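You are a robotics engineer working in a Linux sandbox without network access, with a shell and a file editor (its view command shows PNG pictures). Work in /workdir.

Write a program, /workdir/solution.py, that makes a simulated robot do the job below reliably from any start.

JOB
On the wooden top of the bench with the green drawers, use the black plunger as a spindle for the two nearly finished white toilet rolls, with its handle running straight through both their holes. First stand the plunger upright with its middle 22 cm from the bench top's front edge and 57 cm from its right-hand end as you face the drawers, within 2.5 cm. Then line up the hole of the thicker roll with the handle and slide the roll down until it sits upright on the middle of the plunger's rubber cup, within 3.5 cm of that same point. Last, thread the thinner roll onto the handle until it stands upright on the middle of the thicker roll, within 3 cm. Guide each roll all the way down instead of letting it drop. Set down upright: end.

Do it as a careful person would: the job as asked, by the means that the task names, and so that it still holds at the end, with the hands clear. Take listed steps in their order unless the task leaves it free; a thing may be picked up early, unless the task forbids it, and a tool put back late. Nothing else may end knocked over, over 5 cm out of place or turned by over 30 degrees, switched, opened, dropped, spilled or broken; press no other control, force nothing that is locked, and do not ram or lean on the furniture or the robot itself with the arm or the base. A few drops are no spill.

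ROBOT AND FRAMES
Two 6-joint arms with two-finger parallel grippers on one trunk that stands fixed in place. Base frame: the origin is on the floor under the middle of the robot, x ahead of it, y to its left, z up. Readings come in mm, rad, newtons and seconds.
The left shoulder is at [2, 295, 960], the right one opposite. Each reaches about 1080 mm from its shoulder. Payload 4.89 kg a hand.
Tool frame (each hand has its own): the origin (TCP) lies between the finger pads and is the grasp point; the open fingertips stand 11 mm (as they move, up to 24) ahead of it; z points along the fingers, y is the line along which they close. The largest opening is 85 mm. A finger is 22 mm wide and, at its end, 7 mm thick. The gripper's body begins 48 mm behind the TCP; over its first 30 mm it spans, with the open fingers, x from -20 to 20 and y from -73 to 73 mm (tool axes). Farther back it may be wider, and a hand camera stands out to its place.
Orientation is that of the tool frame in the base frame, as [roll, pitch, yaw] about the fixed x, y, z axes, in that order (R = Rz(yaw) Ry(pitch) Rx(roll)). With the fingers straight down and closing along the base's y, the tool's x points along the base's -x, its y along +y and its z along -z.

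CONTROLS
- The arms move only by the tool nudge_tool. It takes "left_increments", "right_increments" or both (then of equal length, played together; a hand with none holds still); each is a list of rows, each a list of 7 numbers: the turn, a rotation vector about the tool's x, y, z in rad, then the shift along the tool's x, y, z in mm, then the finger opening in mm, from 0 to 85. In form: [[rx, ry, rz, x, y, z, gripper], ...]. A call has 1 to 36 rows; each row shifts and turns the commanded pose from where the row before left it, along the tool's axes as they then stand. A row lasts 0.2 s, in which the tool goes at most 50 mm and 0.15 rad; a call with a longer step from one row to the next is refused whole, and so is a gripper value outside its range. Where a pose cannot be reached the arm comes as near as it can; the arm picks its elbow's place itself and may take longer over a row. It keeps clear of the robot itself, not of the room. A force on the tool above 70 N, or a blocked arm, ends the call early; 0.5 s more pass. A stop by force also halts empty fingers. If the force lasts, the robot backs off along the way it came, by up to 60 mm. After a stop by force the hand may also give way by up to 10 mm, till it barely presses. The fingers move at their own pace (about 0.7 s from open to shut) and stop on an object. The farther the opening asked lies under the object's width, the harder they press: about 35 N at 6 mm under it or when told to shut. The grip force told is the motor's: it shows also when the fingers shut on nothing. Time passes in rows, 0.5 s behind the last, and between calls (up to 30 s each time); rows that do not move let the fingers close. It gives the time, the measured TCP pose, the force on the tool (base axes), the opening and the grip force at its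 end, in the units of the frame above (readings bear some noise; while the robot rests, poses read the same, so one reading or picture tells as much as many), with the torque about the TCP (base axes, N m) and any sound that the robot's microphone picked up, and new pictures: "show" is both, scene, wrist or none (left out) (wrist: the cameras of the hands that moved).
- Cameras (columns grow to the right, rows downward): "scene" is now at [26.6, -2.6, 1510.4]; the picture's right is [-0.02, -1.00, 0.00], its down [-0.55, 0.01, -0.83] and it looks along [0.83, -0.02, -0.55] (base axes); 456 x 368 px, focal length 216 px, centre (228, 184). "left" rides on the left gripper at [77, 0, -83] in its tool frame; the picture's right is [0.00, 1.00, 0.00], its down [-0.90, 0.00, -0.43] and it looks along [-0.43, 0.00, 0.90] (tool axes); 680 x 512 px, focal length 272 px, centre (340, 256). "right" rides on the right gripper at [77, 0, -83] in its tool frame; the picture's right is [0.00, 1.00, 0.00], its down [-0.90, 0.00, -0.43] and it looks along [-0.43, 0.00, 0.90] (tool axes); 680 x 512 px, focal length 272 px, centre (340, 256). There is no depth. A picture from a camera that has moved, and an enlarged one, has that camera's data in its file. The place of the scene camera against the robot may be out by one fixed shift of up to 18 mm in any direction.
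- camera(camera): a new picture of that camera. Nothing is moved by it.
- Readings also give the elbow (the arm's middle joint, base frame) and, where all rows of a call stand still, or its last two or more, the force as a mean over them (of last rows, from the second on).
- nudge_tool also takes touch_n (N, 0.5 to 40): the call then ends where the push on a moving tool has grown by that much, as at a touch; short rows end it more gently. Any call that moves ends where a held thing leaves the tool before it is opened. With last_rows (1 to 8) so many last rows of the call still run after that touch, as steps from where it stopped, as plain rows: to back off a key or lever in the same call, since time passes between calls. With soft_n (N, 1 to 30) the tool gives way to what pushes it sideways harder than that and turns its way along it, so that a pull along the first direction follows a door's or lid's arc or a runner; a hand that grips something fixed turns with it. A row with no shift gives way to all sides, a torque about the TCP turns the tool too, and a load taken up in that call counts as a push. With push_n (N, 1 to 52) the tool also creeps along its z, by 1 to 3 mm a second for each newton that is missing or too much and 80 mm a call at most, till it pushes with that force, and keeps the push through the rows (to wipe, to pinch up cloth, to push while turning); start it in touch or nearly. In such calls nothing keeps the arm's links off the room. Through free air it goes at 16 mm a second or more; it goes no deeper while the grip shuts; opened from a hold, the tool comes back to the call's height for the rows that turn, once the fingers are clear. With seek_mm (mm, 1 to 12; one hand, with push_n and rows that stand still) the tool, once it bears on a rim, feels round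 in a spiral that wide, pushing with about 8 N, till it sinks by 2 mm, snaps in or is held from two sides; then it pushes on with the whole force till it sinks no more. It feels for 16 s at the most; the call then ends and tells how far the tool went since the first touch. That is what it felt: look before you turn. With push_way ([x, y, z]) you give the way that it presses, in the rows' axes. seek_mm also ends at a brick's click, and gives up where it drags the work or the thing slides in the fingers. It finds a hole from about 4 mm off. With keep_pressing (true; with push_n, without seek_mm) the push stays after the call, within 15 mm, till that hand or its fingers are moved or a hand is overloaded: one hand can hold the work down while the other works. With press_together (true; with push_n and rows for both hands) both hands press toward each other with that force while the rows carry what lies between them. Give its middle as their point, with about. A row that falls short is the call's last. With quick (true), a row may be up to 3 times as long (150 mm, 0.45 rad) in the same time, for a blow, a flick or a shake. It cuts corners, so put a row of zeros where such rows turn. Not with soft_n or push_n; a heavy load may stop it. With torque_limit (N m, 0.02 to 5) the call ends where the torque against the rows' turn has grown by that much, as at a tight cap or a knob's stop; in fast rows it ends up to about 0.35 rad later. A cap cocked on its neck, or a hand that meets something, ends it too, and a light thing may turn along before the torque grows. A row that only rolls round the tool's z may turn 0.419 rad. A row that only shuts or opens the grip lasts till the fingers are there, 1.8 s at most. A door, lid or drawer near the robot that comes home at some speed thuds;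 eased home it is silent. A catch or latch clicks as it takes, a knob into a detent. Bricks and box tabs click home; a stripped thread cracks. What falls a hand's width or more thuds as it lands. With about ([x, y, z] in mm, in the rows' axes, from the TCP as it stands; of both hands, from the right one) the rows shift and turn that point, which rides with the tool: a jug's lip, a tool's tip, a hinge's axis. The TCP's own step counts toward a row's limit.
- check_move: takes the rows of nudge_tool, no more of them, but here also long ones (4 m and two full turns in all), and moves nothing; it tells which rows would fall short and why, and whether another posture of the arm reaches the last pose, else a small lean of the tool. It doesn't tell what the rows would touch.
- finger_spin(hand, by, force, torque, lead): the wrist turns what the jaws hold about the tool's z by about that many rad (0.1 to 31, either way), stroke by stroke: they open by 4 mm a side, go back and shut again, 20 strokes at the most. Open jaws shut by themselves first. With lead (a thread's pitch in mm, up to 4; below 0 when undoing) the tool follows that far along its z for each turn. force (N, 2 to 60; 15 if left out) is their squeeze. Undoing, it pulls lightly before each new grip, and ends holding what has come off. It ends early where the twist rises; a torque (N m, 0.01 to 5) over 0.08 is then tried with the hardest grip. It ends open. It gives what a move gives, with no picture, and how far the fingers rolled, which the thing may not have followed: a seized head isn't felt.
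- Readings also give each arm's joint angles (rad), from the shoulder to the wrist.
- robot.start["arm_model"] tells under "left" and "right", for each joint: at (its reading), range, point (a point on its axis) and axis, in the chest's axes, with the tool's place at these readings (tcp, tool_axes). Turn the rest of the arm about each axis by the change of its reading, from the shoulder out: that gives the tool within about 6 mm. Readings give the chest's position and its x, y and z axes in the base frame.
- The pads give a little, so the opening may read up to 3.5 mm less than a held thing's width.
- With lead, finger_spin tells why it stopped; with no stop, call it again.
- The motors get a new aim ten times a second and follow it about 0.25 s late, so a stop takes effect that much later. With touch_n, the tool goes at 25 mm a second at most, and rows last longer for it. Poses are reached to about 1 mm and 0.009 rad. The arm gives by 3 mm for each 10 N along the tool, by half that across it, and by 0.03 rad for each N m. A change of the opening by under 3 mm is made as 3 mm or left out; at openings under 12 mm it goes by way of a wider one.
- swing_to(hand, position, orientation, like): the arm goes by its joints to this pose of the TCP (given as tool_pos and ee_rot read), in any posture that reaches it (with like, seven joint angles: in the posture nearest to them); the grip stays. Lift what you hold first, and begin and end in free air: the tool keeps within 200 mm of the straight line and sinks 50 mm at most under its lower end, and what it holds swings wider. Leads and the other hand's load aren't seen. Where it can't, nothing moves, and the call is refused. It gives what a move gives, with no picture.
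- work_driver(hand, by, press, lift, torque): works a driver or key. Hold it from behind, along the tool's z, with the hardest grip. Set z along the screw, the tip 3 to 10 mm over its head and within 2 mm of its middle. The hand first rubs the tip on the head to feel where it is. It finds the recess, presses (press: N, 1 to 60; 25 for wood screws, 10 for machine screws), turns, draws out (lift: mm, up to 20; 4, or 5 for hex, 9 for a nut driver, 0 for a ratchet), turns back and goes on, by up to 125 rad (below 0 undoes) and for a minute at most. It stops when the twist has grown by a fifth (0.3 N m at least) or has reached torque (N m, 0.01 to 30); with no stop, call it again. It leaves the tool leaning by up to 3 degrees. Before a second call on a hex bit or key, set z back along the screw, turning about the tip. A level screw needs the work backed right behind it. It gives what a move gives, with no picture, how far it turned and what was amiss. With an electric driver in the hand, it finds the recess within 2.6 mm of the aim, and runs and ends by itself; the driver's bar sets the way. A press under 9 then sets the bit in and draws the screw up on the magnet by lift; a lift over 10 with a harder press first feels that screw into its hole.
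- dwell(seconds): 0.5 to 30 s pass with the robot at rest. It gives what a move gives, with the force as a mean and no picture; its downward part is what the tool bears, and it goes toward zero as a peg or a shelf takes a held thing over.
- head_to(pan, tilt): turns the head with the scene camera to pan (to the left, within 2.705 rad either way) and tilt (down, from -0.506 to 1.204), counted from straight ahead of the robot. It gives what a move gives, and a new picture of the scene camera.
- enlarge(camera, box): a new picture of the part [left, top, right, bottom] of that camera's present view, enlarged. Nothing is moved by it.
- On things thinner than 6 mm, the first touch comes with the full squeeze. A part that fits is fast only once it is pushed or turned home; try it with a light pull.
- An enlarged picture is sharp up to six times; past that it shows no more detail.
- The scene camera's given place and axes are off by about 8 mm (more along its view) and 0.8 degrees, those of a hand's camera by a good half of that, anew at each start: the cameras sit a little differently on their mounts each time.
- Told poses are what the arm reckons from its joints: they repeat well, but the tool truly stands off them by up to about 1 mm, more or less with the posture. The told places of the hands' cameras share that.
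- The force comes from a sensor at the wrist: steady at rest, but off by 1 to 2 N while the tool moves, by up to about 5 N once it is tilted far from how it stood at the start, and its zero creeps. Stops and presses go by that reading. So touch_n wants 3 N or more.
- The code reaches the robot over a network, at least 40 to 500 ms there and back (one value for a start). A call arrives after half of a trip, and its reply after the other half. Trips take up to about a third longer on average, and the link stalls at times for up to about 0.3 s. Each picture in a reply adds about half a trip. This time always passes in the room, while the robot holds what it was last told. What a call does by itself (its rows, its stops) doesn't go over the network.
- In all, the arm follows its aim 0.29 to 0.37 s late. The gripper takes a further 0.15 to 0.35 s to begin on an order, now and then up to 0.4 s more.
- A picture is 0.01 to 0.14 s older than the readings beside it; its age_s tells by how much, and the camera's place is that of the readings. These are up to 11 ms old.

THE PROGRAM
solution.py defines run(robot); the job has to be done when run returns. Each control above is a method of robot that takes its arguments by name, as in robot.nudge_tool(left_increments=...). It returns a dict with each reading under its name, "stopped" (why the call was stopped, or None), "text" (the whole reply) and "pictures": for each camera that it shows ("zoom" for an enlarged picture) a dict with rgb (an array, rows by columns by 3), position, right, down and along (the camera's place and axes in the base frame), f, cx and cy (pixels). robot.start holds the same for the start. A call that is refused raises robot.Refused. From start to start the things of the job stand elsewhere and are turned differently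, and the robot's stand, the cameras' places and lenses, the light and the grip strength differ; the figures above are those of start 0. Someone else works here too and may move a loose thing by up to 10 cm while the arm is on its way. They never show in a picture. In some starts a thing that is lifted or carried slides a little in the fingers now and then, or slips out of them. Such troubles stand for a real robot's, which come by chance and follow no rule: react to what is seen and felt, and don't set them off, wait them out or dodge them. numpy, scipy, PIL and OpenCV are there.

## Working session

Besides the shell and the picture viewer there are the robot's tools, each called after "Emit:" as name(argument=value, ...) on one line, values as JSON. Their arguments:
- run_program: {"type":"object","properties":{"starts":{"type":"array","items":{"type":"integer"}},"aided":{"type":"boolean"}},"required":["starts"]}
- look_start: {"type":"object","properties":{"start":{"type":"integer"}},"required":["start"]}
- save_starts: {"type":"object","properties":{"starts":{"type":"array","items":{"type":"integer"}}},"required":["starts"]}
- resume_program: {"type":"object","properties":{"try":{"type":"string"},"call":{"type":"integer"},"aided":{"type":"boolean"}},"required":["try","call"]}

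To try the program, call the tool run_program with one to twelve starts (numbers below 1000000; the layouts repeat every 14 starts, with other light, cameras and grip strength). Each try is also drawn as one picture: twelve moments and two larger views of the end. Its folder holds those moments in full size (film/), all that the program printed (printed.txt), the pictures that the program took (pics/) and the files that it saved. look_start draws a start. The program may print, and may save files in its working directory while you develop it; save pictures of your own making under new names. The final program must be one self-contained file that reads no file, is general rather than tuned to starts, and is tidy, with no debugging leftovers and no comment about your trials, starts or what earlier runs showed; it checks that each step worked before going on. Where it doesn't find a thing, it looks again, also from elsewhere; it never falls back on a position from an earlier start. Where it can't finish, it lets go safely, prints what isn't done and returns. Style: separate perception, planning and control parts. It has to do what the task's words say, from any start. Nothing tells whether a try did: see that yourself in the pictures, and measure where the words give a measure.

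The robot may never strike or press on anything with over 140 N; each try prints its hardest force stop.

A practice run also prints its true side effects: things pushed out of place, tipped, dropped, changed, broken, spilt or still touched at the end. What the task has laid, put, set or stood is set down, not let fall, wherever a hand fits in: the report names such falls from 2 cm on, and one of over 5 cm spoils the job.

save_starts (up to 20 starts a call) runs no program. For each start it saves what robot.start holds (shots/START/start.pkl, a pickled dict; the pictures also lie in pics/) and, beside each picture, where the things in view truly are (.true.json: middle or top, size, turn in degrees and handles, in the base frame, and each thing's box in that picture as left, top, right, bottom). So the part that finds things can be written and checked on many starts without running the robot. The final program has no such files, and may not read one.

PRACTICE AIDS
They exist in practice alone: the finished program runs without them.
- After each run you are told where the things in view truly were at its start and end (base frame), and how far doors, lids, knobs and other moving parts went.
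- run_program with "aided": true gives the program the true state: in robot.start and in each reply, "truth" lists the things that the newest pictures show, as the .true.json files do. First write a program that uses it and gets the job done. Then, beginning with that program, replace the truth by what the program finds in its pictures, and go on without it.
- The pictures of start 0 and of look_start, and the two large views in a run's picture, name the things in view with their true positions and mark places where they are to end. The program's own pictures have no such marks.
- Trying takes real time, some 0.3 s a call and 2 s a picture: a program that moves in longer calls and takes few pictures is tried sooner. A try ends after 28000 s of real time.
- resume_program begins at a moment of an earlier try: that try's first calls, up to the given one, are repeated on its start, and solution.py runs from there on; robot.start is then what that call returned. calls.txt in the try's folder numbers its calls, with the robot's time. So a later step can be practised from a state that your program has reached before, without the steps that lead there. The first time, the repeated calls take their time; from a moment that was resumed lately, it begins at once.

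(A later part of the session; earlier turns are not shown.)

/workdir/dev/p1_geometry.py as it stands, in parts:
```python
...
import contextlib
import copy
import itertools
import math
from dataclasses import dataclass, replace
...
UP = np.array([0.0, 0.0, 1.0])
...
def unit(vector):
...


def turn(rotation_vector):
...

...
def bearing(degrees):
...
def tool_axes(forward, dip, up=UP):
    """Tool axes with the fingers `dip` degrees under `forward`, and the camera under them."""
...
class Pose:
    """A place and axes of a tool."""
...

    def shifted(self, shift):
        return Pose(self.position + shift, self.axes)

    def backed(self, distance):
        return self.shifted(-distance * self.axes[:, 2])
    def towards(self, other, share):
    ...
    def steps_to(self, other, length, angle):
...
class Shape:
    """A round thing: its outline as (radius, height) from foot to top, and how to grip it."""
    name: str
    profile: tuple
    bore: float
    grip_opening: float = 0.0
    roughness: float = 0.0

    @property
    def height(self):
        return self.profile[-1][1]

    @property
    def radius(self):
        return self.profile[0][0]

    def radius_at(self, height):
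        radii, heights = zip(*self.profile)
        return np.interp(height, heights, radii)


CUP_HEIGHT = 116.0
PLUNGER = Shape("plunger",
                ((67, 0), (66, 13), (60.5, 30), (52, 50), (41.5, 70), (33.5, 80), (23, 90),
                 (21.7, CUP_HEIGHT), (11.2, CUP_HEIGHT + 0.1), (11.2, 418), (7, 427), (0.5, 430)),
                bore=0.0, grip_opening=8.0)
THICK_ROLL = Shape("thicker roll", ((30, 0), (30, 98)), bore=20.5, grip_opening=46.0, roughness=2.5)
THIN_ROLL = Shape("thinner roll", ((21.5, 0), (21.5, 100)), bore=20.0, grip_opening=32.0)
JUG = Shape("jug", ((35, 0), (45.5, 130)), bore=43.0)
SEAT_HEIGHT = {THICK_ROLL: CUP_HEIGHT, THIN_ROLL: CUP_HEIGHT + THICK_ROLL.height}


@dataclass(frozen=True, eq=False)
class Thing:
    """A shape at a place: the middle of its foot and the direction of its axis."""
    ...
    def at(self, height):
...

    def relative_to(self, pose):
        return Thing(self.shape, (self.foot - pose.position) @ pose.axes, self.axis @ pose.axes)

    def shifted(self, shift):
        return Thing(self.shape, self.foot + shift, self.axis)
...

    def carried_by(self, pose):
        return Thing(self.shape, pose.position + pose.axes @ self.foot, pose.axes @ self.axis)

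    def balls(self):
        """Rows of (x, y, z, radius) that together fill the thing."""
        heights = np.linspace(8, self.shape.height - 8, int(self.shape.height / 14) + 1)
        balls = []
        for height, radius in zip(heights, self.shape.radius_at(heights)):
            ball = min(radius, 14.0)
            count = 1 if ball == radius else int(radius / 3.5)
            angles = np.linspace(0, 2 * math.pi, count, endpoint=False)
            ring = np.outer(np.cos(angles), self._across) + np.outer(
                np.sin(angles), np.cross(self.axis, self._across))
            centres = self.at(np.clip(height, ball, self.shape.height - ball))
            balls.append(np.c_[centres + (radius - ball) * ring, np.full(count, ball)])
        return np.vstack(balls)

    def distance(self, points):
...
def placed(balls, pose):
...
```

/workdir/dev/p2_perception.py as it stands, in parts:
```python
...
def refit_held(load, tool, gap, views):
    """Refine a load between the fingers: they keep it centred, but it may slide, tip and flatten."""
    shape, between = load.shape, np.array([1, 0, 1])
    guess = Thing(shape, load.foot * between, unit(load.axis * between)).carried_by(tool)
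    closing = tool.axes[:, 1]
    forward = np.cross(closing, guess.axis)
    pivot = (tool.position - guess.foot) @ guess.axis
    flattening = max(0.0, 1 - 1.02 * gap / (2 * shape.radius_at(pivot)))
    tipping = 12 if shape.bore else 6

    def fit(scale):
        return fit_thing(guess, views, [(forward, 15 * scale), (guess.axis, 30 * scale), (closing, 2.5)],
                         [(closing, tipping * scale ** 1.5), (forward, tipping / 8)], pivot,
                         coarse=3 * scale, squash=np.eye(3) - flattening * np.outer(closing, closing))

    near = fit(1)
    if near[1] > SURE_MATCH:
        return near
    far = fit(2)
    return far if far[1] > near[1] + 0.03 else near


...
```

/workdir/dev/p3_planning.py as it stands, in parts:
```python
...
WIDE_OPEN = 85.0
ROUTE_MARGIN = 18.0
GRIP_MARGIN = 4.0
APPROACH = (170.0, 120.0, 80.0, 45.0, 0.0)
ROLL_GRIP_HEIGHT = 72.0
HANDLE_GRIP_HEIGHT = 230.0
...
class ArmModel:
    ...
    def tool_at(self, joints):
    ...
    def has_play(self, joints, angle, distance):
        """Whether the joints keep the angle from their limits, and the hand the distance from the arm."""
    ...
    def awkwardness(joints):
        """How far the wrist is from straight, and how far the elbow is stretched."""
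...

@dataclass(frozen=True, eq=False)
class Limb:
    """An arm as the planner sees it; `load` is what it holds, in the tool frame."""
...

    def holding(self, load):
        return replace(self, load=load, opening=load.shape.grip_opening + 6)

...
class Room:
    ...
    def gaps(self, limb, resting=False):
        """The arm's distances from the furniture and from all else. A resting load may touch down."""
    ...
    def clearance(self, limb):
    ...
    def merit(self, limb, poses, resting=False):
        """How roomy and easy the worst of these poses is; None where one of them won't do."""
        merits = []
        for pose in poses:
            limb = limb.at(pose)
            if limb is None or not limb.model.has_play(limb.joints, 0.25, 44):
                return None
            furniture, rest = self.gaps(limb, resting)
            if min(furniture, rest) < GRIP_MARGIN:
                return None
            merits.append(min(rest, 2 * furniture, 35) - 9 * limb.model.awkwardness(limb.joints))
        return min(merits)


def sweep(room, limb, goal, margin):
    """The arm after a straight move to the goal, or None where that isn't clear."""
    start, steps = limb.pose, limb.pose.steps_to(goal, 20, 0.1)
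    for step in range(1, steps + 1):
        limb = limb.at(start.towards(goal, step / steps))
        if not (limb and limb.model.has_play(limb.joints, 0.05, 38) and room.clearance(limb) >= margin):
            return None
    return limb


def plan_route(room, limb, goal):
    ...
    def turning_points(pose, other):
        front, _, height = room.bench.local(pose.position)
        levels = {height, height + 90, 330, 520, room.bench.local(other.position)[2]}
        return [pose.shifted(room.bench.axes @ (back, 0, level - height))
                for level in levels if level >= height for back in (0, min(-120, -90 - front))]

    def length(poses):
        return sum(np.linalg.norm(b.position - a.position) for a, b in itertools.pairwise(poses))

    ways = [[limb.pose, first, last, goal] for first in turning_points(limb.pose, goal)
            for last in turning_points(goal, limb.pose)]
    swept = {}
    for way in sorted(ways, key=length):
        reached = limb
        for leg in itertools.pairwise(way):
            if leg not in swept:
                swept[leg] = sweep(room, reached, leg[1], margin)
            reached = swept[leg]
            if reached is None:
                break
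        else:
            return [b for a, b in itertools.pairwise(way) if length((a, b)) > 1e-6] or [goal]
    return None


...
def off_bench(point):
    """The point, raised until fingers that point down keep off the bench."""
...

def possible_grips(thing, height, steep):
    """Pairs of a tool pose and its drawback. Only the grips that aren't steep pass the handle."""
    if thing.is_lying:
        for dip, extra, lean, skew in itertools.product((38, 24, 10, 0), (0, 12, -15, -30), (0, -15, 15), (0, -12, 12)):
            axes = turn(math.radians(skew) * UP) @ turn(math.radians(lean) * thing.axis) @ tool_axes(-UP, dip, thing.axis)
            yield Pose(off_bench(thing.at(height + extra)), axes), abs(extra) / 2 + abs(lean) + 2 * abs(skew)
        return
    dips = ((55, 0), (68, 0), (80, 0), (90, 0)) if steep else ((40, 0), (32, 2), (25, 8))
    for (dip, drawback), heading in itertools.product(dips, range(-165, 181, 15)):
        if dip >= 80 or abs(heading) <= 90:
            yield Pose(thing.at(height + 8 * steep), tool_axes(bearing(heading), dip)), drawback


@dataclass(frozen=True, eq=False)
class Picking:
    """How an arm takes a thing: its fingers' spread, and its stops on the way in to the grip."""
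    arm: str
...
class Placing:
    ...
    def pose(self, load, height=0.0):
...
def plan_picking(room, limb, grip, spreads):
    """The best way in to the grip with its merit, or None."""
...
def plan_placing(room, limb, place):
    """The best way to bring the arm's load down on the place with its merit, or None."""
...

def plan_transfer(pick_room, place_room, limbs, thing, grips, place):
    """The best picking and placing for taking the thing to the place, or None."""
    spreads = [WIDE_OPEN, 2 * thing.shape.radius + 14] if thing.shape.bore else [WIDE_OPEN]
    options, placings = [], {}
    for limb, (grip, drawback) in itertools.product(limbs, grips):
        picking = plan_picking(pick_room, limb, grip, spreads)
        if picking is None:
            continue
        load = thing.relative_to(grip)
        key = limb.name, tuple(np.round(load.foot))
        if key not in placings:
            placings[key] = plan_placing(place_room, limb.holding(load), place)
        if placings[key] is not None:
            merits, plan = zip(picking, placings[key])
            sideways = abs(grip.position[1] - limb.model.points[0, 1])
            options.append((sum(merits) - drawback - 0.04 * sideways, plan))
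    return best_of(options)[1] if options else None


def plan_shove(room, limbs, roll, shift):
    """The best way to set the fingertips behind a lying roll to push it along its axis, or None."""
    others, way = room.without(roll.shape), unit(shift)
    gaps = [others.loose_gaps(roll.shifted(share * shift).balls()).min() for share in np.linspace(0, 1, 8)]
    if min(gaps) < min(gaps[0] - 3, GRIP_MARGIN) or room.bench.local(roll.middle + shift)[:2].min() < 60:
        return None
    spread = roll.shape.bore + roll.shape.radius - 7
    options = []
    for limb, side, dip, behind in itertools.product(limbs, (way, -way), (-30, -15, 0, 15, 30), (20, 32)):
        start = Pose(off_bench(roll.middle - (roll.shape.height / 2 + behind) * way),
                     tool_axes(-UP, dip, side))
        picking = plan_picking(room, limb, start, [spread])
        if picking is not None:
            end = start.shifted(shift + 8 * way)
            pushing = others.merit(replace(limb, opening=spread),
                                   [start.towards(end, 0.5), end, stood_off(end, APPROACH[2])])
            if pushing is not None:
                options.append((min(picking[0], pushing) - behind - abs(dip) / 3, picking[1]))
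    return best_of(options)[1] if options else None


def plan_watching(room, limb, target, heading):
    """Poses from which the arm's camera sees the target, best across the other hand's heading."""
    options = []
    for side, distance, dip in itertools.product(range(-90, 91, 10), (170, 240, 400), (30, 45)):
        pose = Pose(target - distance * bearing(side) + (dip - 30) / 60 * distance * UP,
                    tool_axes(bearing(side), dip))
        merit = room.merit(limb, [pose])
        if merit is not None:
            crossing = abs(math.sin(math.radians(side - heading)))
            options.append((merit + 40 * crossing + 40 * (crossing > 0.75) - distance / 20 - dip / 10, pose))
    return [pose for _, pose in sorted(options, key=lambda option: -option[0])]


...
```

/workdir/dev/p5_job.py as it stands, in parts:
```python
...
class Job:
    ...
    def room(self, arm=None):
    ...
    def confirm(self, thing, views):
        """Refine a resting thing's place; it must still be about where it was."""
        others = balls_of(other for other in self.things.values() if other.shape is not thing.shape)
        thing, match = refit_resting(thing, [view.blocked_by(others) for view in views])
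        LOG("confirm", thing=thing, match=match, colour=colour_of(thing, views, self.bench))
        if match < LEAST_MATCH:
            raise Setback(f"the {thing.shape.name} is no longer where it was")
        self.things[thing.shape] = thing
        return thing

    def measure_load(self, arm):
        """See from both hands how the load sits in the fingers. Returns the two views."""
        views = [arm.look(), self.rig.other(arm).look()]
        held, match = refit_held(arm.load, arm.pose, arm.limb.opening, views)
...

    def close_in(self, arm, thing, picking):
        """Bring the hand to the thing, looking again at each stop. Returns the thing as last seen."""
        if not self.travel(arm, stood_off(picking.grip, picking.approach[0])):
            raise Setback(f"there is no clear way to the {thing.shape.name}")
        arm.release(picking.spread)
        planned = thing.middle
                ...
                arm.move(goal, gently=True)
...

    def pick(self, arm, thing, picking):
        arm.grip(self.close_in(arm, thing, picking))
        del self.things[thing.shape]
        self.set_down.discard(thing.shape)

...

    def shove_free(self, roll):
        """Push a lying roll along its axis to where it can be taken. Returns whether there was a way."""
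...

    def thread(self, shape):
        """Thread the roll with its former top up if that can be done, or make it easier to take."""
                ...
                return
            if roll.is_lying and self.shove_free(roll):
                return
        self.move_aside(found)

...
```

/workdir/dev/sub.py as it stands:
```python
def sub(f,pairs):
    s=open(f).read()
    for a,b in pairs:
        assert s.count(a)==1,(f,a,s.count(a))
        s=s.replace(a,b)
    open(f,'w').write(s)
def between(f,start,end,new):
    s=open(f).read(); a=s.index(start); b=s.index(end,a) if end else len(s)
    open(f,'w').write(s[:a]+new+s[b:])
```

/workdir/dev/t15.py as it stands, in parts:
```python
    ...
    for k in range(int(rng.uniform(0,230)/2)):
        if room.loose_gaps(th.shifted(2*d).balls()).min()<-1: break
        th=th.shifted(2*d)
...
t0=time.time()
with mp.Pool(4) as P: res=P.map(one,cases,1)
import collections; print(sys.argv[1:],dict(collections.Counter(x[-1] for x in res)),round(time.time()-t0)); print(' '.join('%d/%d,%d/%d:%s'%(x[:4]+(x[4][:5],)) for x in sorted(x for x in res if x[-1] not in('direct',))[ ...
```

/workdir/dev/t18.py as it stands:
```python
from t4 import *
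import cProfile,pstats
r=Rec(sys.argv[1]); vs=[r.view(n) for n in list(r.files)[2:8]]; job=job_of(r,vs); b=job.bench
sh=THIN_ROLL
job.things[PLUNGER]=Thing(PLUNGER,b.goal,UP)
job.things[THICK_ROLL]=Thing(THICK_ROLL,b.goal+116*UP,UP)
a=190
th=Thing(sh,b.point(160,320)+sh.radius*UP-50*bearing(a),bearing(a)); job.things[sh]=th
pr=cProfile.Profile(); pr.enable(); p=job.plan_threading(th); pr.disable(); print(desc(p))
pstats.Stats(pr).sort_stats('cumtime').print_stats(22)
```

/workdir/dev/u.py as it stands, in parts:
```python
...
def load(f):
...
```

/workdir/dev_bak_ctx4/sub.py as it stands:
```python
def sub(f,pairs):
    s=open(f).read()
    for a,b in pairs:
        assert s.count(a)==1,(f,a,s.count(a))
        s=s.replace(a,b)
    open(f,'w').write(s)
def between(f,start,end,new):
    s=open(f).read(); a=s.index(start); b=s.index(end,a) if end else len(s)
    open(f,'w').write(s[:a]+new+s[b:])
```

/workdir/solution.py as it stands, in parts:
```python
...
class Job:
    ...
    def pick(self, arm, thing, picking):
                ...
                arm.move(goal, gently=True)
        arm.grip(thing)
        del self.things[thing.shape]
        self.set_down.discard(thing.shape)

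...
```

```bash
cd /workdir/dev; python3 - <<'EOF'
from sub import *
sub('p1_geometry.py',[
("import copy\n","import copy\nimport functools\n"),
("""    def relative_to(self, pose):
        return Thing(self.shape, (self.foot - pose.position) @ pose.axes, self.axis @ pose.axes)

""",""),
("""    def carried_by(self, pose):
""","""    def gripped_at(self, pose):
        \"\"\"The thing in the tool frame, centred by the fingers that close on it.\"\"\"
        between = pose.axes * (1, 0, 1)
        return Thing(self.shape, (self.foot - pose.position) @ between, unit(self.axis @ between))

    def carried_by(self, pose):
"""),
("""    def balls(self):
        \"\"\"Rows of (x, y, z, radius) that together fill the thing.\"\"\"
        heights = np.linspace(8, self.shape.height - 8, int(self.shape.height / 14) + 1)
        balls = []
        for height, radius in zip(heights, self.shape.radius_at(heights)):
            ball = min(radius, 14.0)
            count = 1 if ball == radius else int(radius / 3.5)
            angles = np.linspace(0, 2 * math.pi, count, endpoint=False)
            ring = np.outer(np.cos(angles), self._across) + np.outer(
                np.sin(angles), np.cross(self.axis, self._across))
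            centres = self.at(np.clip(height, ball, self.shape.height - ball))
            balls.append(np.c_[centres + (radius - ball) * ring, np.full(count, ball)])
        return np.vstack(balls)
""","""    def balls(self):
        across = unit(np.cross(self.axis, np.eye(3)[np.argmin(np.abs(self.axis))]))
        axes = np.column_stack([across, np.cross(self.axis, across), self.axis])
        return placed(self.shape.balls, Pose(self.foot, axes))
"""),
("""
    @property
    def _across(self):
        return unit(np.cross(self.axis, np.eye(3)[np.argmin(np.abs(self.axis))]))
""",""),
("""        return np.interp(height, heights, radii)
""","""        return np.interp(height, heights, radii)

    @functools.cached_property
    def balls(self):
        \"\"\"Rows of (x, y, z, radius) that together fill the shape.\"\"\"
        heights = np.linspace(8, self.height - 8, int(self.height / 14) + 1)
        balls = []
        for height, radius in zip(heights, self.radius_at(heights)):
            ball = min(radius, 14.0)
            count = 1 if ball == radius else int(radius / 3.5)
            for degrees in np.linspace(0, 360, count, endpoint=False):
                centre = (radius - ball) * bearing(degrees) + np.clip(height, ball, self.height - ball) * UP
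                balls.append((*centre, ball))
        return np.array(balls)
"""),
])
sub('p2_perception.py',[
("""    shape, between = load.shape, np.array([1, 0, 1])
    guess = Thing(shape, load.foot * between, unit(load.axis * between)).carried_by(tool)
""","""    shape, guess = load.shape, load.carried_by(tool).gripped_at(tool).carried_by(tool)
"""),
])
EOF
grep -n "relative_to" *.py | grep -v "^t"
```

```text
p3_planning.py:328:        load = thing.relative_to(grip)
p4_control.py:122:        self.load = thing.relative_to(self.pose)
p5_job.py:136:        arm.load = held.relative_to(arm.pose)
p5_job.py:258:        self.post_watcher(arm, thing.relative_to(picking.grip), picking, placing)
reg.py:29:            g=Thing(th.shape,c+rng.normal(0,3,3)-ax*th.shape.height/2,ax).relative_to(arm.pose); f,m=refit_held(g,arm.pose,arm.limb.opening,vs); neg=0
```

```bash
cd /workdir/dev; python3 - <<'EOF'
from sub import *
sub('p1_geometry.py',[
("""    def gripped_at(self, pose):
        \"\"\"The thing in the tool frame, centred by the fingers that close on it.\"\"\"
        between = pose.axes * (1, 0, 1)
        return Thing(self.shape, (self.foot - pose.position) @ between, unit(self.axis @ between))

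""","""    def relative_to(self, pose):
        return Thing(self.shape, (self.foot - pose.position) @ pose.axes, self.axis @ pose.axes)

    def centred(self):
        \"\"\"A thing in the tool frame, as the closing fingers line it up.\"\"\"
        return Thing(self.shape, self.foot * (1, 0, 1), unit(self.axis * (1, 0, 1)))

"""),
])
sub('p2_perception.py',[("load.carried_by(tool).gripped_at(tool).carried_by(tool)","load.centred().carried_by(tool)")])
sub('p4_control.py',[("self.load = thing.relative_to(self.pose)","self.load = thing.relative_to(self.pose).centred()")])
sub('p5_job.py',[("thing.relative_to(picking.grip), picking","thing.relative_to(picking.grip).centred(), picking")])
between('p3_planning.py','def plan_transfer','def plan_shove','''def plan_transfer(pick_room, place_room, limbs, thing, grips, place):
    """The best picking and placing for taking the thing to the place, or None."""
    spreads = [WIDE_OPEN, 2 * thing.shape.radius + 14] if thing.shape.bore else [WIDE_OPEN]
    candidates = [(drawback + 0.04 * abs(grip.position[1] - limb.model.points[0, 1]), limb, grip)
                  for limb, (grip, drawback) in itertools.product(limbs, grips)]
    best_merit, best, placings = -math.inf, None, {}
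    for drawback, limb, grip in sorted(candidates, key=lambda candidate: candidate[0]):
        if 2 * AMPLE_ROOM - drawback < best_merit:
            break
        picking = plan_picking(pick_room, limb, grip, spreads)
        if picking is None or picking[0] + AMPLE_ROOM - drawback < best_merit:
            continue
        load = thing.relative_to(grip).centred()
        key = limb.name, tuple(np.round(load.foot / 3))
        if key not in placings:
            placings[key] = plan_placing(place_room, limb.holding(load), place)
        if placings[key] is not None and picking[0] + placings[key][0] - drawback > best_merit:
            best_merit, best = picking[0] + placings[key][0] - drawback, (picking[1], placings[key][1])
    return best


''')
sub('p3_planning.py',[("min(rest, 2 * furniture, 35)","min(rest, 2 * furniture, AMPLE_ROOM)"),("GRIP_MARGIN = 4.0\n","GRIP_MARGIN = 4.0\nAMPLE_ROOM = 35.0\n"),
("(0, 12, -15, -30), (0, -15, 15)","(0, 12, -15, -30, -45), (0, -15, 15)")])
EOF
export OMP_NUM_THREADS=1 OPENBLAS_NUM_THREADS=1;  python3 t18.py ../runs/014_start10 2>&1 | cut -c1-150 | head -16; sed -i 's/mp.Pool(4)/mp.Pool(2)/' t15.py; timeout 500 python3 t15.py ../runs/014_start10 thin 100
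```

```text
('left', 'head', -170, 'dip', 66, 'spread', 85.0, 'place', -15)
         2417784 function calls in 2.536 seconds

   Ordered by: cumulative time
   List reduced from 208 to 22 due to restriction <22>

   ncalls  tottime  percall  cumtime  percall filename:lineno(function)
        1    0.000    0.000    2.539    2.539 /workdir/dev/p5_job.py:296(plan_threading)
        1    0.000    0.000    2.539    2.539 /workdir/dev/p5_job.py:141(plan)
        1    0.001    0.001    2.520    2.520 /workdir/dev/p3_planning.py:321(plan_transfer)
      527    0.007    0.000    2.220    0.004 /workdir/dev/p3_planning.py:175(merit)
      120    0.004    0.000    2.197    0.018 /workdir/dev/p3_planning.py:292(plan_picking)
     1689    0.003    0.000    1.204    0.001 /workdir/dev/p3_planning.py:115(at)
     1689    0.087    0.000    1.187    0.001 /workdir/dev/p3_planning.py:59(solve)
     1314    0.006    0.000    0.995    0.001 /workdir/dev/p3_planning.py:160(gaps)
     1314    0.005    0.000    0.515    0.000 /workdir/dev/p3_planning.py:123(balls)
['../runs/014_start10', 'thin', '100'] {'direct': 99, 'rev-direct': 1} 42
-2/208,473/27:rev-d
```

```bash
cd /workdir/dev; export OMP_NUM_THREADS=1 OPENBLAS_NUM_THREADS=1; timeout 280 python3 t15.py ../runs/014_start10 thick 120; timeout 280 python3 t15.py ../runs/014_start9 thin 120
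```

```text
['../runs/014_start10', 'thick', '120'] {'direct': 118, 'NONE': 2} 65
-1/133,597/68:NONE -1/173,493/-28:NONE
['../runs/014_start9', 'thin', '120'] {'direct': 118, 'rev-direct': 1, 'NONE': 1} 58
-1/206,467/18:rev-d 0/210,470/27:NONE
```

```bash
cd /workdir/dev; python3 - <<'EOF'
from sub import *
between('p3_planning.py','def plan_shove','def plan_watching','')
between('p5_job.py','    def shove_free','    def thread(self','')
sub('p5_job.py',[("""            if roll.is_lying and self.shove_free(roll):
                return
""",""),
("""    def close_in(self, arm, thing, picking):
        \"\"\"Bring the hand to the thing, looking again at each stop. Returns the thing as last seen.\"\"\"
""","""    def pick(self, arm, thing, picking):
        \"\"\"Bring the hand to the thing, looking again at each stop, and grip it.\"\"\"
"""),
("""        return thing

    def pick(self, arm, thing, picking):
        arm.grip(self.close_in(arm, thing, picking))
""","""        arm.grip(thing)
"""),
])
sub('p1_geometry.py',[("""    def shifted(self, shift):
        return Thing(self.shape, self.foot + shift, self.axis)

""","")])
sub('p3_planning.py',[
("""    def holding(self, load):""","""    def along(self, poses):
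        \"\"\"The arm at each of the poses of one move; None where it can't follow.\"\"\"
        limb = self.at(poses[0])
        yield limb
        for pose in poses[1:]:
            before, limb = limb, limb.at(pose)
            yield limb if limb and abs(limb.joints[5] - before.joints[5]) < math.pi else None

    def holding(self, load):"""),
("""        for pose in poses:
            limb = limb.at(pose)
            if limb is None or not limb.model.has_play(limb.joints, 0.25, 44):
                return None
            furniture, rest = self.gaps(limb, resting)
""","""        for moved in limb.along(poses):
            if moved is None or not limb.model.has_play(moved.joints, 0.25, 44):
                return None
            furniture, rest = self.gaps(moved, resting)
"""),
("9 * limb.model.awkwardness(limb.joints))","9 * limb.model.awkwardness(moved.joints))"),
("""    start, steps = limb.pose, limb.pose.steps_to(goal, 20, 0.1)
    for step in range(1, steps + 1):
        limb = limb.at(start.towards(goal, step / steps))
        if not (limb and limb.model.has_play(limb.joints, 0.05, 38) and room.clearance(limb) >= margin):
            return None
    return limb
""","""    shares = np.linspace(0, 1, limb.pose.steps_to(goal, 20, 0.1) + 1)[1:]
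    for moved in limb.along([limb.pose.towards(goal, share) for share in shares]):
        if not (moved and limb.model.has_play(moved.joints, 0.05, 38) and room.clearance(moved) >= margin):
            return None
    return moved
"""),
("""    ways = [[limb.pose, first, last, goal] for first in turning_points(limb.pose, goal)
            for last in turning_points(goal, limb.pose)]
""","""    def half_turn(first, last):
        \"\"\"A pose in between that leads a long turn of the wrist the right way round.\"\"\"
        if abs(arrival.joints[5] - limb.joints[5]) < 2:
            return []
        axes = limb.model.tool_at((limb.joints + arrival.joints) / 2).axes
        return [Pose((first.position + last.position) / 2, axes)]

    ends = itertools.product(turning_points(limb.pose, goal), turning_points(goal, limb.pose))
    ways = [[limb.pose, first, *half_turn(first, last), last, goal] for first, last in ends]
"""),
("return [b for a, b in itertools.pairwise(way) if length((a, b)) > 1e-6] or [goal]","return [b for a, b in itertools.pairwise(way) if a.steps_to(b, 0.1, 0.001) > 1]"),
])
between('p3_planning.py','def possible_grips','@dataclass(frozen=True, eq=False)\nclass Picking','''def possible_grips(thing, height, steep):
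    """Pairs of a tool pose and its drawback. Only the grips that aren't steep pass the handle."""
    if thing.is_lying:
        for dip, extra, lean, skew in itertools.product(
                (38, 24, 10, 0), (0, 12, -15, -30, -45), (0, -15, 15), (0, -12, 12)):
            tilt = turn(math.radians(skew) * UP) @ turn(math.radians(lean) * thing.axis)
            yield (Pose(off_bench(thing.at(height + extra)), tilt @ tool_axes(-UP, dip, thing.axis)),
                   abs(extra) / 2 + abs(lean) + 2 * abs(skew))
        return
    dips = ((55, 0), (68, 0), (80, 0), (90, 0)) if steep else ((40, 0), (32, 2), (25, 8))
    for (dip, drawback), heading in itertools.product(dips, range(-165, 181, 15)):
        if dip >= 80 or abs(heading) <= 90:
            yield Pose(thing.at(height + 8 * steep), tool_axes(bearing(heading), dip)), drawback


''')
EOF
sed -i 's/th.shifted(2\*d)/Thing(sh,th.foot+2*d,th.axis)/g' t15.py
export OMP_NUM_THREADS=1; timeout 280 python3 t15.py ../runs/014_start10 thick 60; ./build.sh dev x_drop.py
```

```text
['../runs/014_start10', 'thick', '60'] {'direct': 60} 35

1688 ../solution.py
```

Emit:
run_program(starts=[3,9,10,11], aided=true)

```text
start 3: the program ran to its end; ended at 345 s after 179 calls; force stops 0; side effects: none; picture: runs/016_start3/film.png
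truly, at the start (base frame, mm): plunger middle [718.0, 286.0, 1075.0], turned -2.0 degrees; care bench top [869.0, 600.0, 860.0], turned -90.0 degrees; toilet roll middle [691.0, -190.0, 909.0], turned -107.0 degrees; roll end middle [668.0, -68.0, 910.0], turned -131.0 degrees
truly, at the end (base frame, mm): plunger middle [798.0, -1.0, 1075.0], turned -16.0 degrees; care bench top [869.0, 600.0, 860.0], turned -90.0 degrees; toilet roll middle [797.0, -1.0, 1025.0], turned -169.0 degrees; roll end middle [799.0, 0.0, 1124.0], turned -131.0 degrees
truly, parts that move: sanitiser box start button slides from 0 (shut) to 3 (open) mm: -0 at the start, -0 to -0 on the way, -0 at the end; face steamer switch slides from 0 (shut) to 16 (open) mm: 0 at the start, 0 to 0 on the way, 0 at the end; sanitiser box lid turns from 0 (shut) to 105 (open) degrees: -0 at the start, -0 to -0 on the way, -0 at the end; water alarm cover turns from 0 (shut) to 110 (open) degrees: -0 at the start, -0 to -0 on the way, -0 at the end; water alarm test button slides from 0 (shut) to 3 (open) mm: -0 at the start, -0 to -0 on the way, -0 at the end; curling wand switch slides from 0 (shut) to 26 (open) mm: 0 at the start, 0 to 0 on the way, 0 at the end; battery tester test button slides from 0 (shut) to 3 (open) mm: -0 at the start, -0 to -0 on the way, -0 at the end; battery tester cover turns from 0 (shut) to 110 (open) degrees: -0 at the start, -0 to -0 on the way, -0 at the end
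[36s #18] Standing the plunger on its spot.
[106s #53] Threading the thicker roll.
[136s #69] FORCED DROP thicker roll 0.6
[138s #71] Setback: forced.
[175s #89] Threading the thicker roll.
[264s #136] Threading the thinner roll.
[345s #179] Done: the plunger stands 2 mm from its spot, with both rolls on it.

start 9: the program ran to its end; ended at 470 s after 232 calls; force stops 0; side effects: none; picture: runs/016_start9/film.png
truly, at the start (base frame, mm): plunger middle [730.0, 240.0, 1075.0], turned 180.0 degrees; care bench top [869.0, 650.0, 860.0], turned -90.0 degrees; toilet roll middle [651.0, -247.0, 909.0], turned 91.0 degrees; roll end middle [668.0, -1.0, 910.0], turned -43.0 degrees
truly, at the end (base frame, mm): plunger middle [801.0, 47.0, 1075.0], turned 164.0 degrees; care bench top [869.0, 650.0, 860.0], turned -90.0 degrees; toilet roll middle [801.0, 47.0, 1025.0], turned 125.0 degrees; roll end middle [804.0, 44.0, 1124.0], turned 135.0 degrees
truly, parts that move: sanitiser box start button slides from 0 (shut) to 3 (open) mm: -0 at the start, -0 to -0 on the way, -0 at the end; face steamer switch slides from 0 (shut) to 16 (open) mm: 0 at the start, 0 to 0 on the way, 0 at the end; sanitiser box lid turns from 0 (shut) to 105 (open) degrees: -0 at the start, -0 to -0 on the way, -0 at the end; water alarm cover turns from 0 (shut) to 110 (open) degrees: -0 at the start, -0 to -0 on the way, -0 at the end; water alarm test button slides from 0 (shut) to 3 (open) mm: -0 at the start, -0 to -0 on the way, -0 at the end; curling wand switch slides from 0 (shut) to 26 (open) mm: 0 at the start, 0 to 0 on the way, 0 at the end; battery tester test button slides from 0 (shut) to 3 (open) mm: -0 at the start, -0 to -0 on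 the way, -0 at the end; battery tester cover turns from 0 (shut) to 110 (open) degrees: -0 at the start, -0 to -0 on the way, -0 at the end
[38s #18] Standing the plunger on its spot.
[110s #52] Threading the thicker roll.
[126s #59] Setback: the thicker roll is no longer where it was.
[165s #75] Threading the thicker roll.
[266s #134] Threading the thinner roll.
[297s #149] FORCED DROP thinner roll 0.6
[300s #151] Setback: forced.
[359s #175] Threading the thinner roll.
[470s #232] Done: the plunger stands 2 mm from its spot, with both rolls on it.

start 10: the program ran to its end; ended at 412 s after 208 calls; force stops 0; side effects: none; picture: runs/016_start10/film.png
truly, at the start (base frame, mm): plunger middle [730.0, 290.0, 1075.0], turned 180.0 degrees; care bench top [869.0, 700.0, 860.0], turned -90.0 degrees; toilet roll middle [634.0, -250.0, 909.0], turned -90.0 degrees; roll end middle [680.0, 50.0, 910.0], turned 180.0 degrees
truly, at the end (base frame, mm): plunger middle [799.0, 102.0, 1075.0], turned 165.0 degrees; care bench top [869.0, 700.0, 860.0], turned -90.0 degrees; toilet roll middle [799.0, 104.0, 1025.0], turned -56.0 degrees; roll end middle [799.0, 102.0, 1124.0], turned -91.0 degrees
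truly, parts that move: sanitiser box start button slides from 0 (shut) to 3 (open) mm: -0 at the start, -0 to -0 on the way, -0 at the end; face steamer switch slides from 0 (shut) to 16 (open) mm: 0 at the start, 0 to 0 on the way, 0 at the end; sanitiser box lid turns from 0 (shut) to 105 (open) degrees: -0 at the start, -0 to -0 on the way, -0 at the end; water alarm cover turns from 0 (shut) to 110 (open) degrees: -0 at the start, -0 to -0 on the way, -0 at the end; water alarm test button slides from 0 (shut) to 3 (open) mm: -0 at the start, -0 to -0 on the way, -0 at the end; curling wand switch slides from 0 (shut) to 26 (open) mm: 0 at the start, 0 to 0 on the way, 0 at the end; battery tester test button slides from 0 (shut) to 3 (open) mm: -0 at the start, -0 to -0 on the way, -0 at the end; gifts drawer slides from 0 (shut) to 350 (open) mm: 0 at the start, 0 to 0 on the way, 0 at the end
[32s #17] Standing the plunger on its spot.
[99s #51] Threading the thicker roll.
[114s #58] Setback: the thicker roll is no longer where it was.
[149s #74] Threading the thicker roll.
[235s #123] Threading the thinner roll.
[266s #139] FORCED DROP thinner roll 0.95
[269s #141] Setback: forced.
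[321s #165] Threading the thinner roll.
[412s #208] Done: the plunger stands 2 mm from its spot, with both rolls on it.

start 11: the program ran to its end; ended at 513 s after 248 calls; force stops 0; side effects: pressed on care bench with the arm or base; picture: runs/016_start11/film.png
truly, at the start (base frame, mm): plunger middle [782.0, 171.0, 1075.0], turned -68.0 degrees; care bench top [919.0, 600.0, 860.0], turned -90.0 degrees; toilet roll middle [721.0, -214.0, 909.0], turned -110.0 degrees; roll end middle [730.0, -50.0, 910.0], turned 180.0 degrees
truly, at the end (base frame, mm): plunger middle [848.0, -2.0, 1075.0], turned -68.0 degrees; care bench top [919.0, 600.0, 860.0], turned -90.0 degrees; toilet roll middle [848.0, -2.0, 1025.0], turned 157.0 degrees; roll end middle [846.0, -1.0, 1124.0], turned 172.0 degrees
truly, parts that move: sanitiser box start button slides from 0 (shut) to 3 (open) mm: -0 at the start, -0 to -0 on the way, -0 at the end; face steamer switch slides from 0 (shut) to 16 (open) mm: 0 at the start, 0 to 0 on the way, 0 at the end; sanitiser box lid turns from 0 (shut) to 105 (open) degrees: -0 at the start, -0 to -0 on the way, -0 at the end; water alarm cover turns from 0 (shut) to 110 (open) degrees: -0 at the start, -0 to -0 on the way, -0 at the end; water alarm test button slides from 0 (shut) to 3 (open) mm: -0 at the start, -0 to -0 on the way, -0 at the end; battery tester test button slides from 0 (shut) to 3 (open) mm: -0 at the start, -0 to -0 on the way, -0 at the end; curling wand switch slides from 0 (shut) to 26 (open) mm: 0 at the start, 0 to 0 on the way, 0 at the end; gifts drawer slides from 0 (shut) to 350 (open) mm: 0 at the start, 0 to 0 on the way, 0 at the end
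[38s #18] Standing the plunger on its spot.
[113s #53] Threading the thicker roll.
[138s #66] Setback: the thicker roll has slipped out of the fingers.
[180s #84] Threading the thicker roll.
[213s #100] FORCED DROP thicker roll 0.95
[216s #102] Setback: forced.
[281s #128] Threading the thicker roll.
[425s #205] Threading the thinner roll.
[513s #248] Done: the plunger stands 1 mm from its spot, with both rolls on it.
```

```bash
cd /workdir; awk -F'#' '{split($2,a,"]"); if (a[1]>=126 && a[1]<=206) print}' runs/016_start11/log.txt | cut -c1-190
```

```text
[279s #127]     right rows 9 -> [ 539. -371. 1280.] gap 85.3 0.1N f [0.3, -2.7, -1.7]  
[281s #128]     left rows 9 -> [ 539.  379. 1280.] gap 85.3 0.1N f [0.0, 2.4, -0.9]  
[281s #128] search  {'shape': 'plunger', 'lying': False, 'finds': [((0.73), (0.77)), ((0.38), (0.44)), ((0.3), (0.3)), ((0.33), (0.49))]}
[281s #128] seat thicker roll [ 837.    10.2 1033.7] lean 0.0 ERR [ 43.  306.2 144.7] tilt 90 {'match': 0.17, 'white': 0.0}
[281s #128] search  {'shape': 'thicker roll', 'lying': False, 'finds': [((0.32), (0.44)), ((0.18), (0.39)), ((0.27), (0.38)), ((0.21), (0.36))]}
[281s #128] search  {'shape': 'thicker roll', 'lying': True, 'finds': [((0.68), (0.74)), ((0.24), (0.54)), ((0.21), (0.49)), ((0.21), (0.48))]}
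[281s #128] seat thinner roll [ 845.2  -12.  1124.5] lean 0.0 ERR [115.2  38.  214.5] tilt 0 {'match': 0.24, 'white': 0.0}
[281s #128] search  {'shape': 'thinner roll', 'lying': False, 'finds': [((0.69), (0.69)), ((0.15), (0.34)), ((0.23), (0.37)), ((0.12), (0.35))]}
[281s #128] search  {'shape': 'jug', 'lying': False, 'finds': [((0.4), (0.72)), ((0.31), (0.4)), ((0.25), (0.38)), ((0.24), (0.35))]}
[281s #128] plan  {'plan': ('right', array([ 787., -294.,  892.]), array([-0.11, -0.23, -0.97]), 85.0, array([849.,  -2., 976.]), 0)}
[281s #128] >>> Threading the thicker roll.
[303s #129]     left rows 17 -> [ 820.  166. 1282.] gap 85.3 0.0N f [-1.5, 1.2, -1.3]  
[306s #130]     right rows 13 -> [ 797. -270. 1060.] gap 85.3 0.0N f [-0.5, 1.1, -0.8]  
[306s #131] confirm thicker roll [ 794.4 -296.5  890. ] lean 90.0 ERR [ 0.4 -0.5  1. ] tilt 90 {'match': 0.63, 'colour': 0.67}
[309s #132]     right rows 5 -> [ 797. -279. 1011.] gap 85.3 0.0N f [-0.6, 1.2, -0.7]  
[309s #133] confirm thicker roll [ 794.8 -296.5  890. ] lean 90.0 ERR [ 0.8 -0.5  1. ] tilt 90 {'match': 0.61, 'colour': 0.65}
[311s #134]     right rows 4 -> [ 793. -284.  971.] gap 85.3 0.0N f [-0.3, 1.4, -0.1]  
[311s #135] confirm thicker roll [ 794.8 -296.2  890. ] lean 90.0 ERR [ 0.8 -0.2  1. ] tilt 90 {'match': 0.64, 'colour': 0.61}
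[313s #136]     right rows 4 -> [ 791. -288.  936.] gap 85.3 0.0N f [-0.1, 1.6, -0.6]  
[313s #137] confirm thicker roll [ 795.  -296.2  890. ] lean 90.0 ERR [ 1.  -0.2  1. ] tilt 90 {'match': 0.69, 'colour': 0.59}
[315s #138]     right rows 4 -> [ 788. -294.  892.] gap 85.3 0.1N f [-0.3, 1.2, -0.9]  
[315s #139] confirm thicker roll [ 794.5 -296.5  890. ] lean 90.0 ERR [ 0.5 -0.5  1. ] tilt 90 {'match': 0.66, 'colour': 0.47}
[318s #140]     right rows 1 -> [ 788. -294.  893.] gap 50.8 19.9N f [-0.2, 1.0, 1.9]  
[320s #141]     right rows 5 -> [ 788. -294.  948.] gap 50.8 18.9N f [-0.6, 1.3, -1.0]  
[320s #142] confirm plunger [ 847.9   -4.1 1075. ] lean 0.0 ERR [-1.1 -2.1  0. ] tilt 0 {'match': 0.59, 'colour': 0.26}
[323s #143]     right rows 11 -> [ 815. -145.  949.] gap 50.8 19.1N f [-0.4, 1.0, -1.2]  
[329s #144]     right rows 24 -> [ 539. -145. 1190.] gap 50.8 18.8N f [-0.4, 1.3, -1.4]  
[337s #145]     right rows 35 -> [ 846.   -2. 1364.] gap 49.9 17.6N f [0.8, -4.1, -5.3]  
[337s #147] held thicker roll [ 848.3   -0.8 1368.9] lean 2.9 ERR [-0.7  0.2 -0.1] tilt 3 {'match': 0.71}
[337s #147] confirm plunger [ 847.9   -2.6 1075. ] lean 0.0 ERR [-1.1 -0.6  0. ] tilt 0 {'match': 0.58, 'colour': 0.23}
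[340s #148]     right rows 3 -> [ 845.   -4. 1363.] gap 49.9 17.5N f [0.6, -3.7, -5.5]  
[340s #150] held thicker roll [ 847.9   -3.8 1369.5] lean 0.7 ERR [-0.1 -0.8  0.5] tilt 0 {'match': 0.72}
[340s #150] confirm plunger [ 847.9   -2.6 1075. ] lean 0.0 ERR [-1.1 -0.6  0. ] tilt 0 {'match': 0.57, 'colour': 0.24}
[345s #151]     right rows 19 -> [ 845.   -4. 1293.] gap 49.9 17.4N f [0.9, -4.0, -5.2] touch 
[345s #153] held thicker roll [ 847.5   -2.9 1298.9] lean 0.7 ERR [ 0.5  0.1 -0.1] tilt 0 {'match': 0.53}
[349s #154]     right rows 10 -> [ 845.   -4. 1153.] gap 49.9 17.5N f [1.0, -3.7, -5.0]  
[349s #156] held thicker roll [ 847.5   -2.5 1159. ] lean 0.9 ERR [-0.5  1.5  0. ] tilt 0 {'match': 0.51}
[352s #157]     right rows 7 -> [ 845.   -4. 1060.] gap 49.9 17.4N f [0.8, -4.0, -5.5]  
[352s #159] held thicker roll [ 847.4   -2.9 1065.6] lean 1.0 ERR [-0.6  1.1  0.6] tilt 0 {'match': 0.57}
[359s #160]     right rows 25 -> [ 843.   -5. 1028.] gap 49.9 17.4N f [0.9, -4.3, -5.4] touch 
[359s #162] held thicker roll [ 845.5   -2.7 1034.4] lean 0.8 ERR [-0.5  1.3  1.4] tilt 1 {'match': 0.58}
[362s #163]     right rows 9 -> [ 844.   -5. 1030.] gap 49.9 17.2N f [0.6, -3.9, -6.1] touch stopped in row 4 (right hand): the arm was blocked (forearm on somethi
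[362s #165] held thicker roll [ 845.9   -2.7 1036.3] lean 1.0 ERR [-1.1  2.3  0.3] tilt 1 {'match': 0.62}
[365s #166]     right rows 10 -> [ 845.   -5. 1034.] gap 49.9 17.1N f [0.6, -4.1, -5.6] touch stopped in row 8 (right hand): the arm was blocked (forearm on somethi
[365s #168] held thicker roll [ 847.3   -3.8 1039.5] lean 2.7 ERR [ 0.3  1.2 -0.5] tilt 2 {'match': 0.61}
[367s #169]     right rows 2 -> [ 846.   -4. 1031.] gap 49.9 17.2N f [0.8, -3.7, -5.4]  
[367s #171] held thicker roll [ 847.8   -2.4 1036.4] lean 1.3 ERR [-0.2  1.6  0.4] tilt 0 {'match': 0.64}
[371s #172]     right rows 10 -> [ 844.   -5. 1026.] gap 49.9 17.5N f [1.3, -4.2, -5.8] touch 
[371s #174] held thicker roll [ 846.2   -3.6 1031.2] lean 1.1 ERR [-0.8  0.4  0.2] tilt 0 {'match': 0.55}
[374s #175]     right rows 8 -> [ 845.   -5. 1028.] gap 49.9 17.3N f [0.5, -3.9, -5.3] touch stopped in row 5 (right hand): the arm was blocked (forearm on somethi
[374s #177] held thicker roll [ 846.7   -3.1 1034.3] lean 1.2 ERR [-1.3  1.9  0.3] tilt 1 {'match': 0.57}
[377s #178]     right rows 9 -> [ 845.   -5. 1033.] gap 49.9 17.5N f [0.6, -3.9, -5.6] touch stopped in row 8 (right hand): the arm was blocked (forearm on somethi
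[377s #180] held thicker roll [ 847.4   -3.9 1037.9] lean 2.5 ERR [-0.6  1.1 -0.1] tilt 2 {'match': 0.64}
[380s #181]     right rows 2 -> [ 846.   -4. 1032.] gap 49.9 17.8N f [0.8, -3.5, -5.3]  
[380s #183] held thicker roll [ 848.6   -2.8 1036.8] lean 0.5 ERR [-0.4  1.2 -0.2] tilt 1 {'match': 0.64}
[383s #184]     right rows 10 -> [ 845.   -5. 1023.] gap 49.9 17.2N f [0.8, -3.7, -5.5] touch 
[383s #186] held thicker roll [ 847.6   -3.7 1027.9] lean 0.4 ERR [-0.4  1.3 -0.1] tilt 1 {'match': 0.54}
[386s #187]     right rows 6 -> [ 845.   -5. 1025.] gap 49.9 17.2N f [0.6, -3.9, -5.6] touch stopped in row 6 (right hand): the arm was blocked (forearm on somethi
[386s #189] held thicker roll [ 847.7   -4.6 1030.8] lean 1.1 ERR [-0.3  0.4 -0.2] tilt 1 {'match': 0.55}
[389s #190]     right rows 1 -> [ 846.   -5. 1024.] gap 85.3 0.1N f [0.6, -4.1, -5.3]  
[392s #191]     right rows 12 -> [ 707.   -4. 1121.] gap 85.3 0.0N f [0.9, -3.1, -5.2]  
[397s #192]     right rows 19 -> [ 603. -172. 1310.] gap 85.3 0.0N f [0.3, 0.1, -0.7]  
[401s #194]     right rows 12 -> [ 604. -472. 1311.] gap 85.3 0.0N f [-0.2, 0.5, -0.8]  
[406s #196]     left rows 20 -> [ 580.  128. 1310.] gap 85.3 0.1N f [0.3, 0.8, -0.5]  
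[409s #198]     left rows 12 -> [ 604.  429. 1311.] gap 85.3 0.1N f [-0.3, 0.0, -0.2]  
[409s #199] search  {'shape': 'plunger', 'lying': False, 'finds': [((0.68), (0.63)), ((0.37), (0.41)), ((0.32), (0.27)), ((0.31), (0.39))]}
[409s #199] seat thicker roll [ 848.    -1.2 1023.8] lean 0.0 ERR [-0.   0.8 -1.2] tilt 0 {'match': 0.65, 'white': 0.93}
[409s #199] seat thinner roll [ 846.2   -0.1 1124. ] lean 0.0 ERR [116.2  49.9 214. ] tilt 0 {'match': 0.36, 'white': 0.0}
[409s #199] search  {'shape': 'thinner roll', 'lying': False, 'finds': [((0.69), (0.63)), ((0.13), (0.4)), ((0.14), (0.41)), ((0.28), (0.35))]}
[409s #199] search  {'shape': 'jug', 'lying': False, 'finds': [((0.35), (0.84)), ((0.33), (0.38)), ((0.25), (0.33)), ((0.35), (0.31))]}
[416s #200]     right rows 13 -> [ 759. -172. 1200.] gap 85.3 0.0N f [-0.1, -0.2, 0.0]  
[419s #202]     right rows 9 -> [ 738. -402. 1200.] gap 85.3 0.1N f [0.3, 0.2, 0.1]  
[422s #204]     right rows 9 -> [ 539. -371. 1280.] gap 85.3 0.1N f [0.1, -2.4, -1.8]  
[425s #205]     left rows 10 -> [ 540.  378. 1280.] gap 85.3 0.1N f [0.2, 2.1, -0.2]  
[425s #205] search  {'shape': 'plunger', 'lying': False, 'finds': [((0.69), (0.66)), ((0.41), (0.47)), ((0.32), (0.29)), ((0.3), (0.28))]}
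[425s #205] seat thicker roll [ 848.2   -1.4 1024.2] lean 0.0 ERR [ 0.2  0.6 -0.8] tilt 0 {'match': 0.62, 'white': 0.95}
[425s #205] seat thinner roll [ 848.6   -1.4 1124. ] lean 0.0 ERR [118.6  48.6 214. ] tilt 0 {'match': 0.35, 'white': 0.0}
[425s #205] search  {'shape': 'thinner roll', 'lying': False, 'finds': [((0.69), (0.65)), ((0.13), (0.38)), ((0.15), (0.41)), ((0.26), (0.36))]}
[425s #205] search  {'shape': 'jug', 'lying': False, 'finds': [((0.36), (0.83)), ((0.33), (0.37)), ((0.32), (0.36)), ((0.3), (0.24))]}
[425s #205] plan  {'plan': ('right', array([730., -50., 932.]), array([ 0.82,  0.22, -0.53]), 85.0, array([ 849.,   -1., 1074.]), 15)}
[425s #205] >>> Threading the thinner roll.
[434s #206]     left rows 13 -> [ 763.  145. 1354.] gap 85.3 0.0N f [-0.7, 2.1, -1.0]  
```

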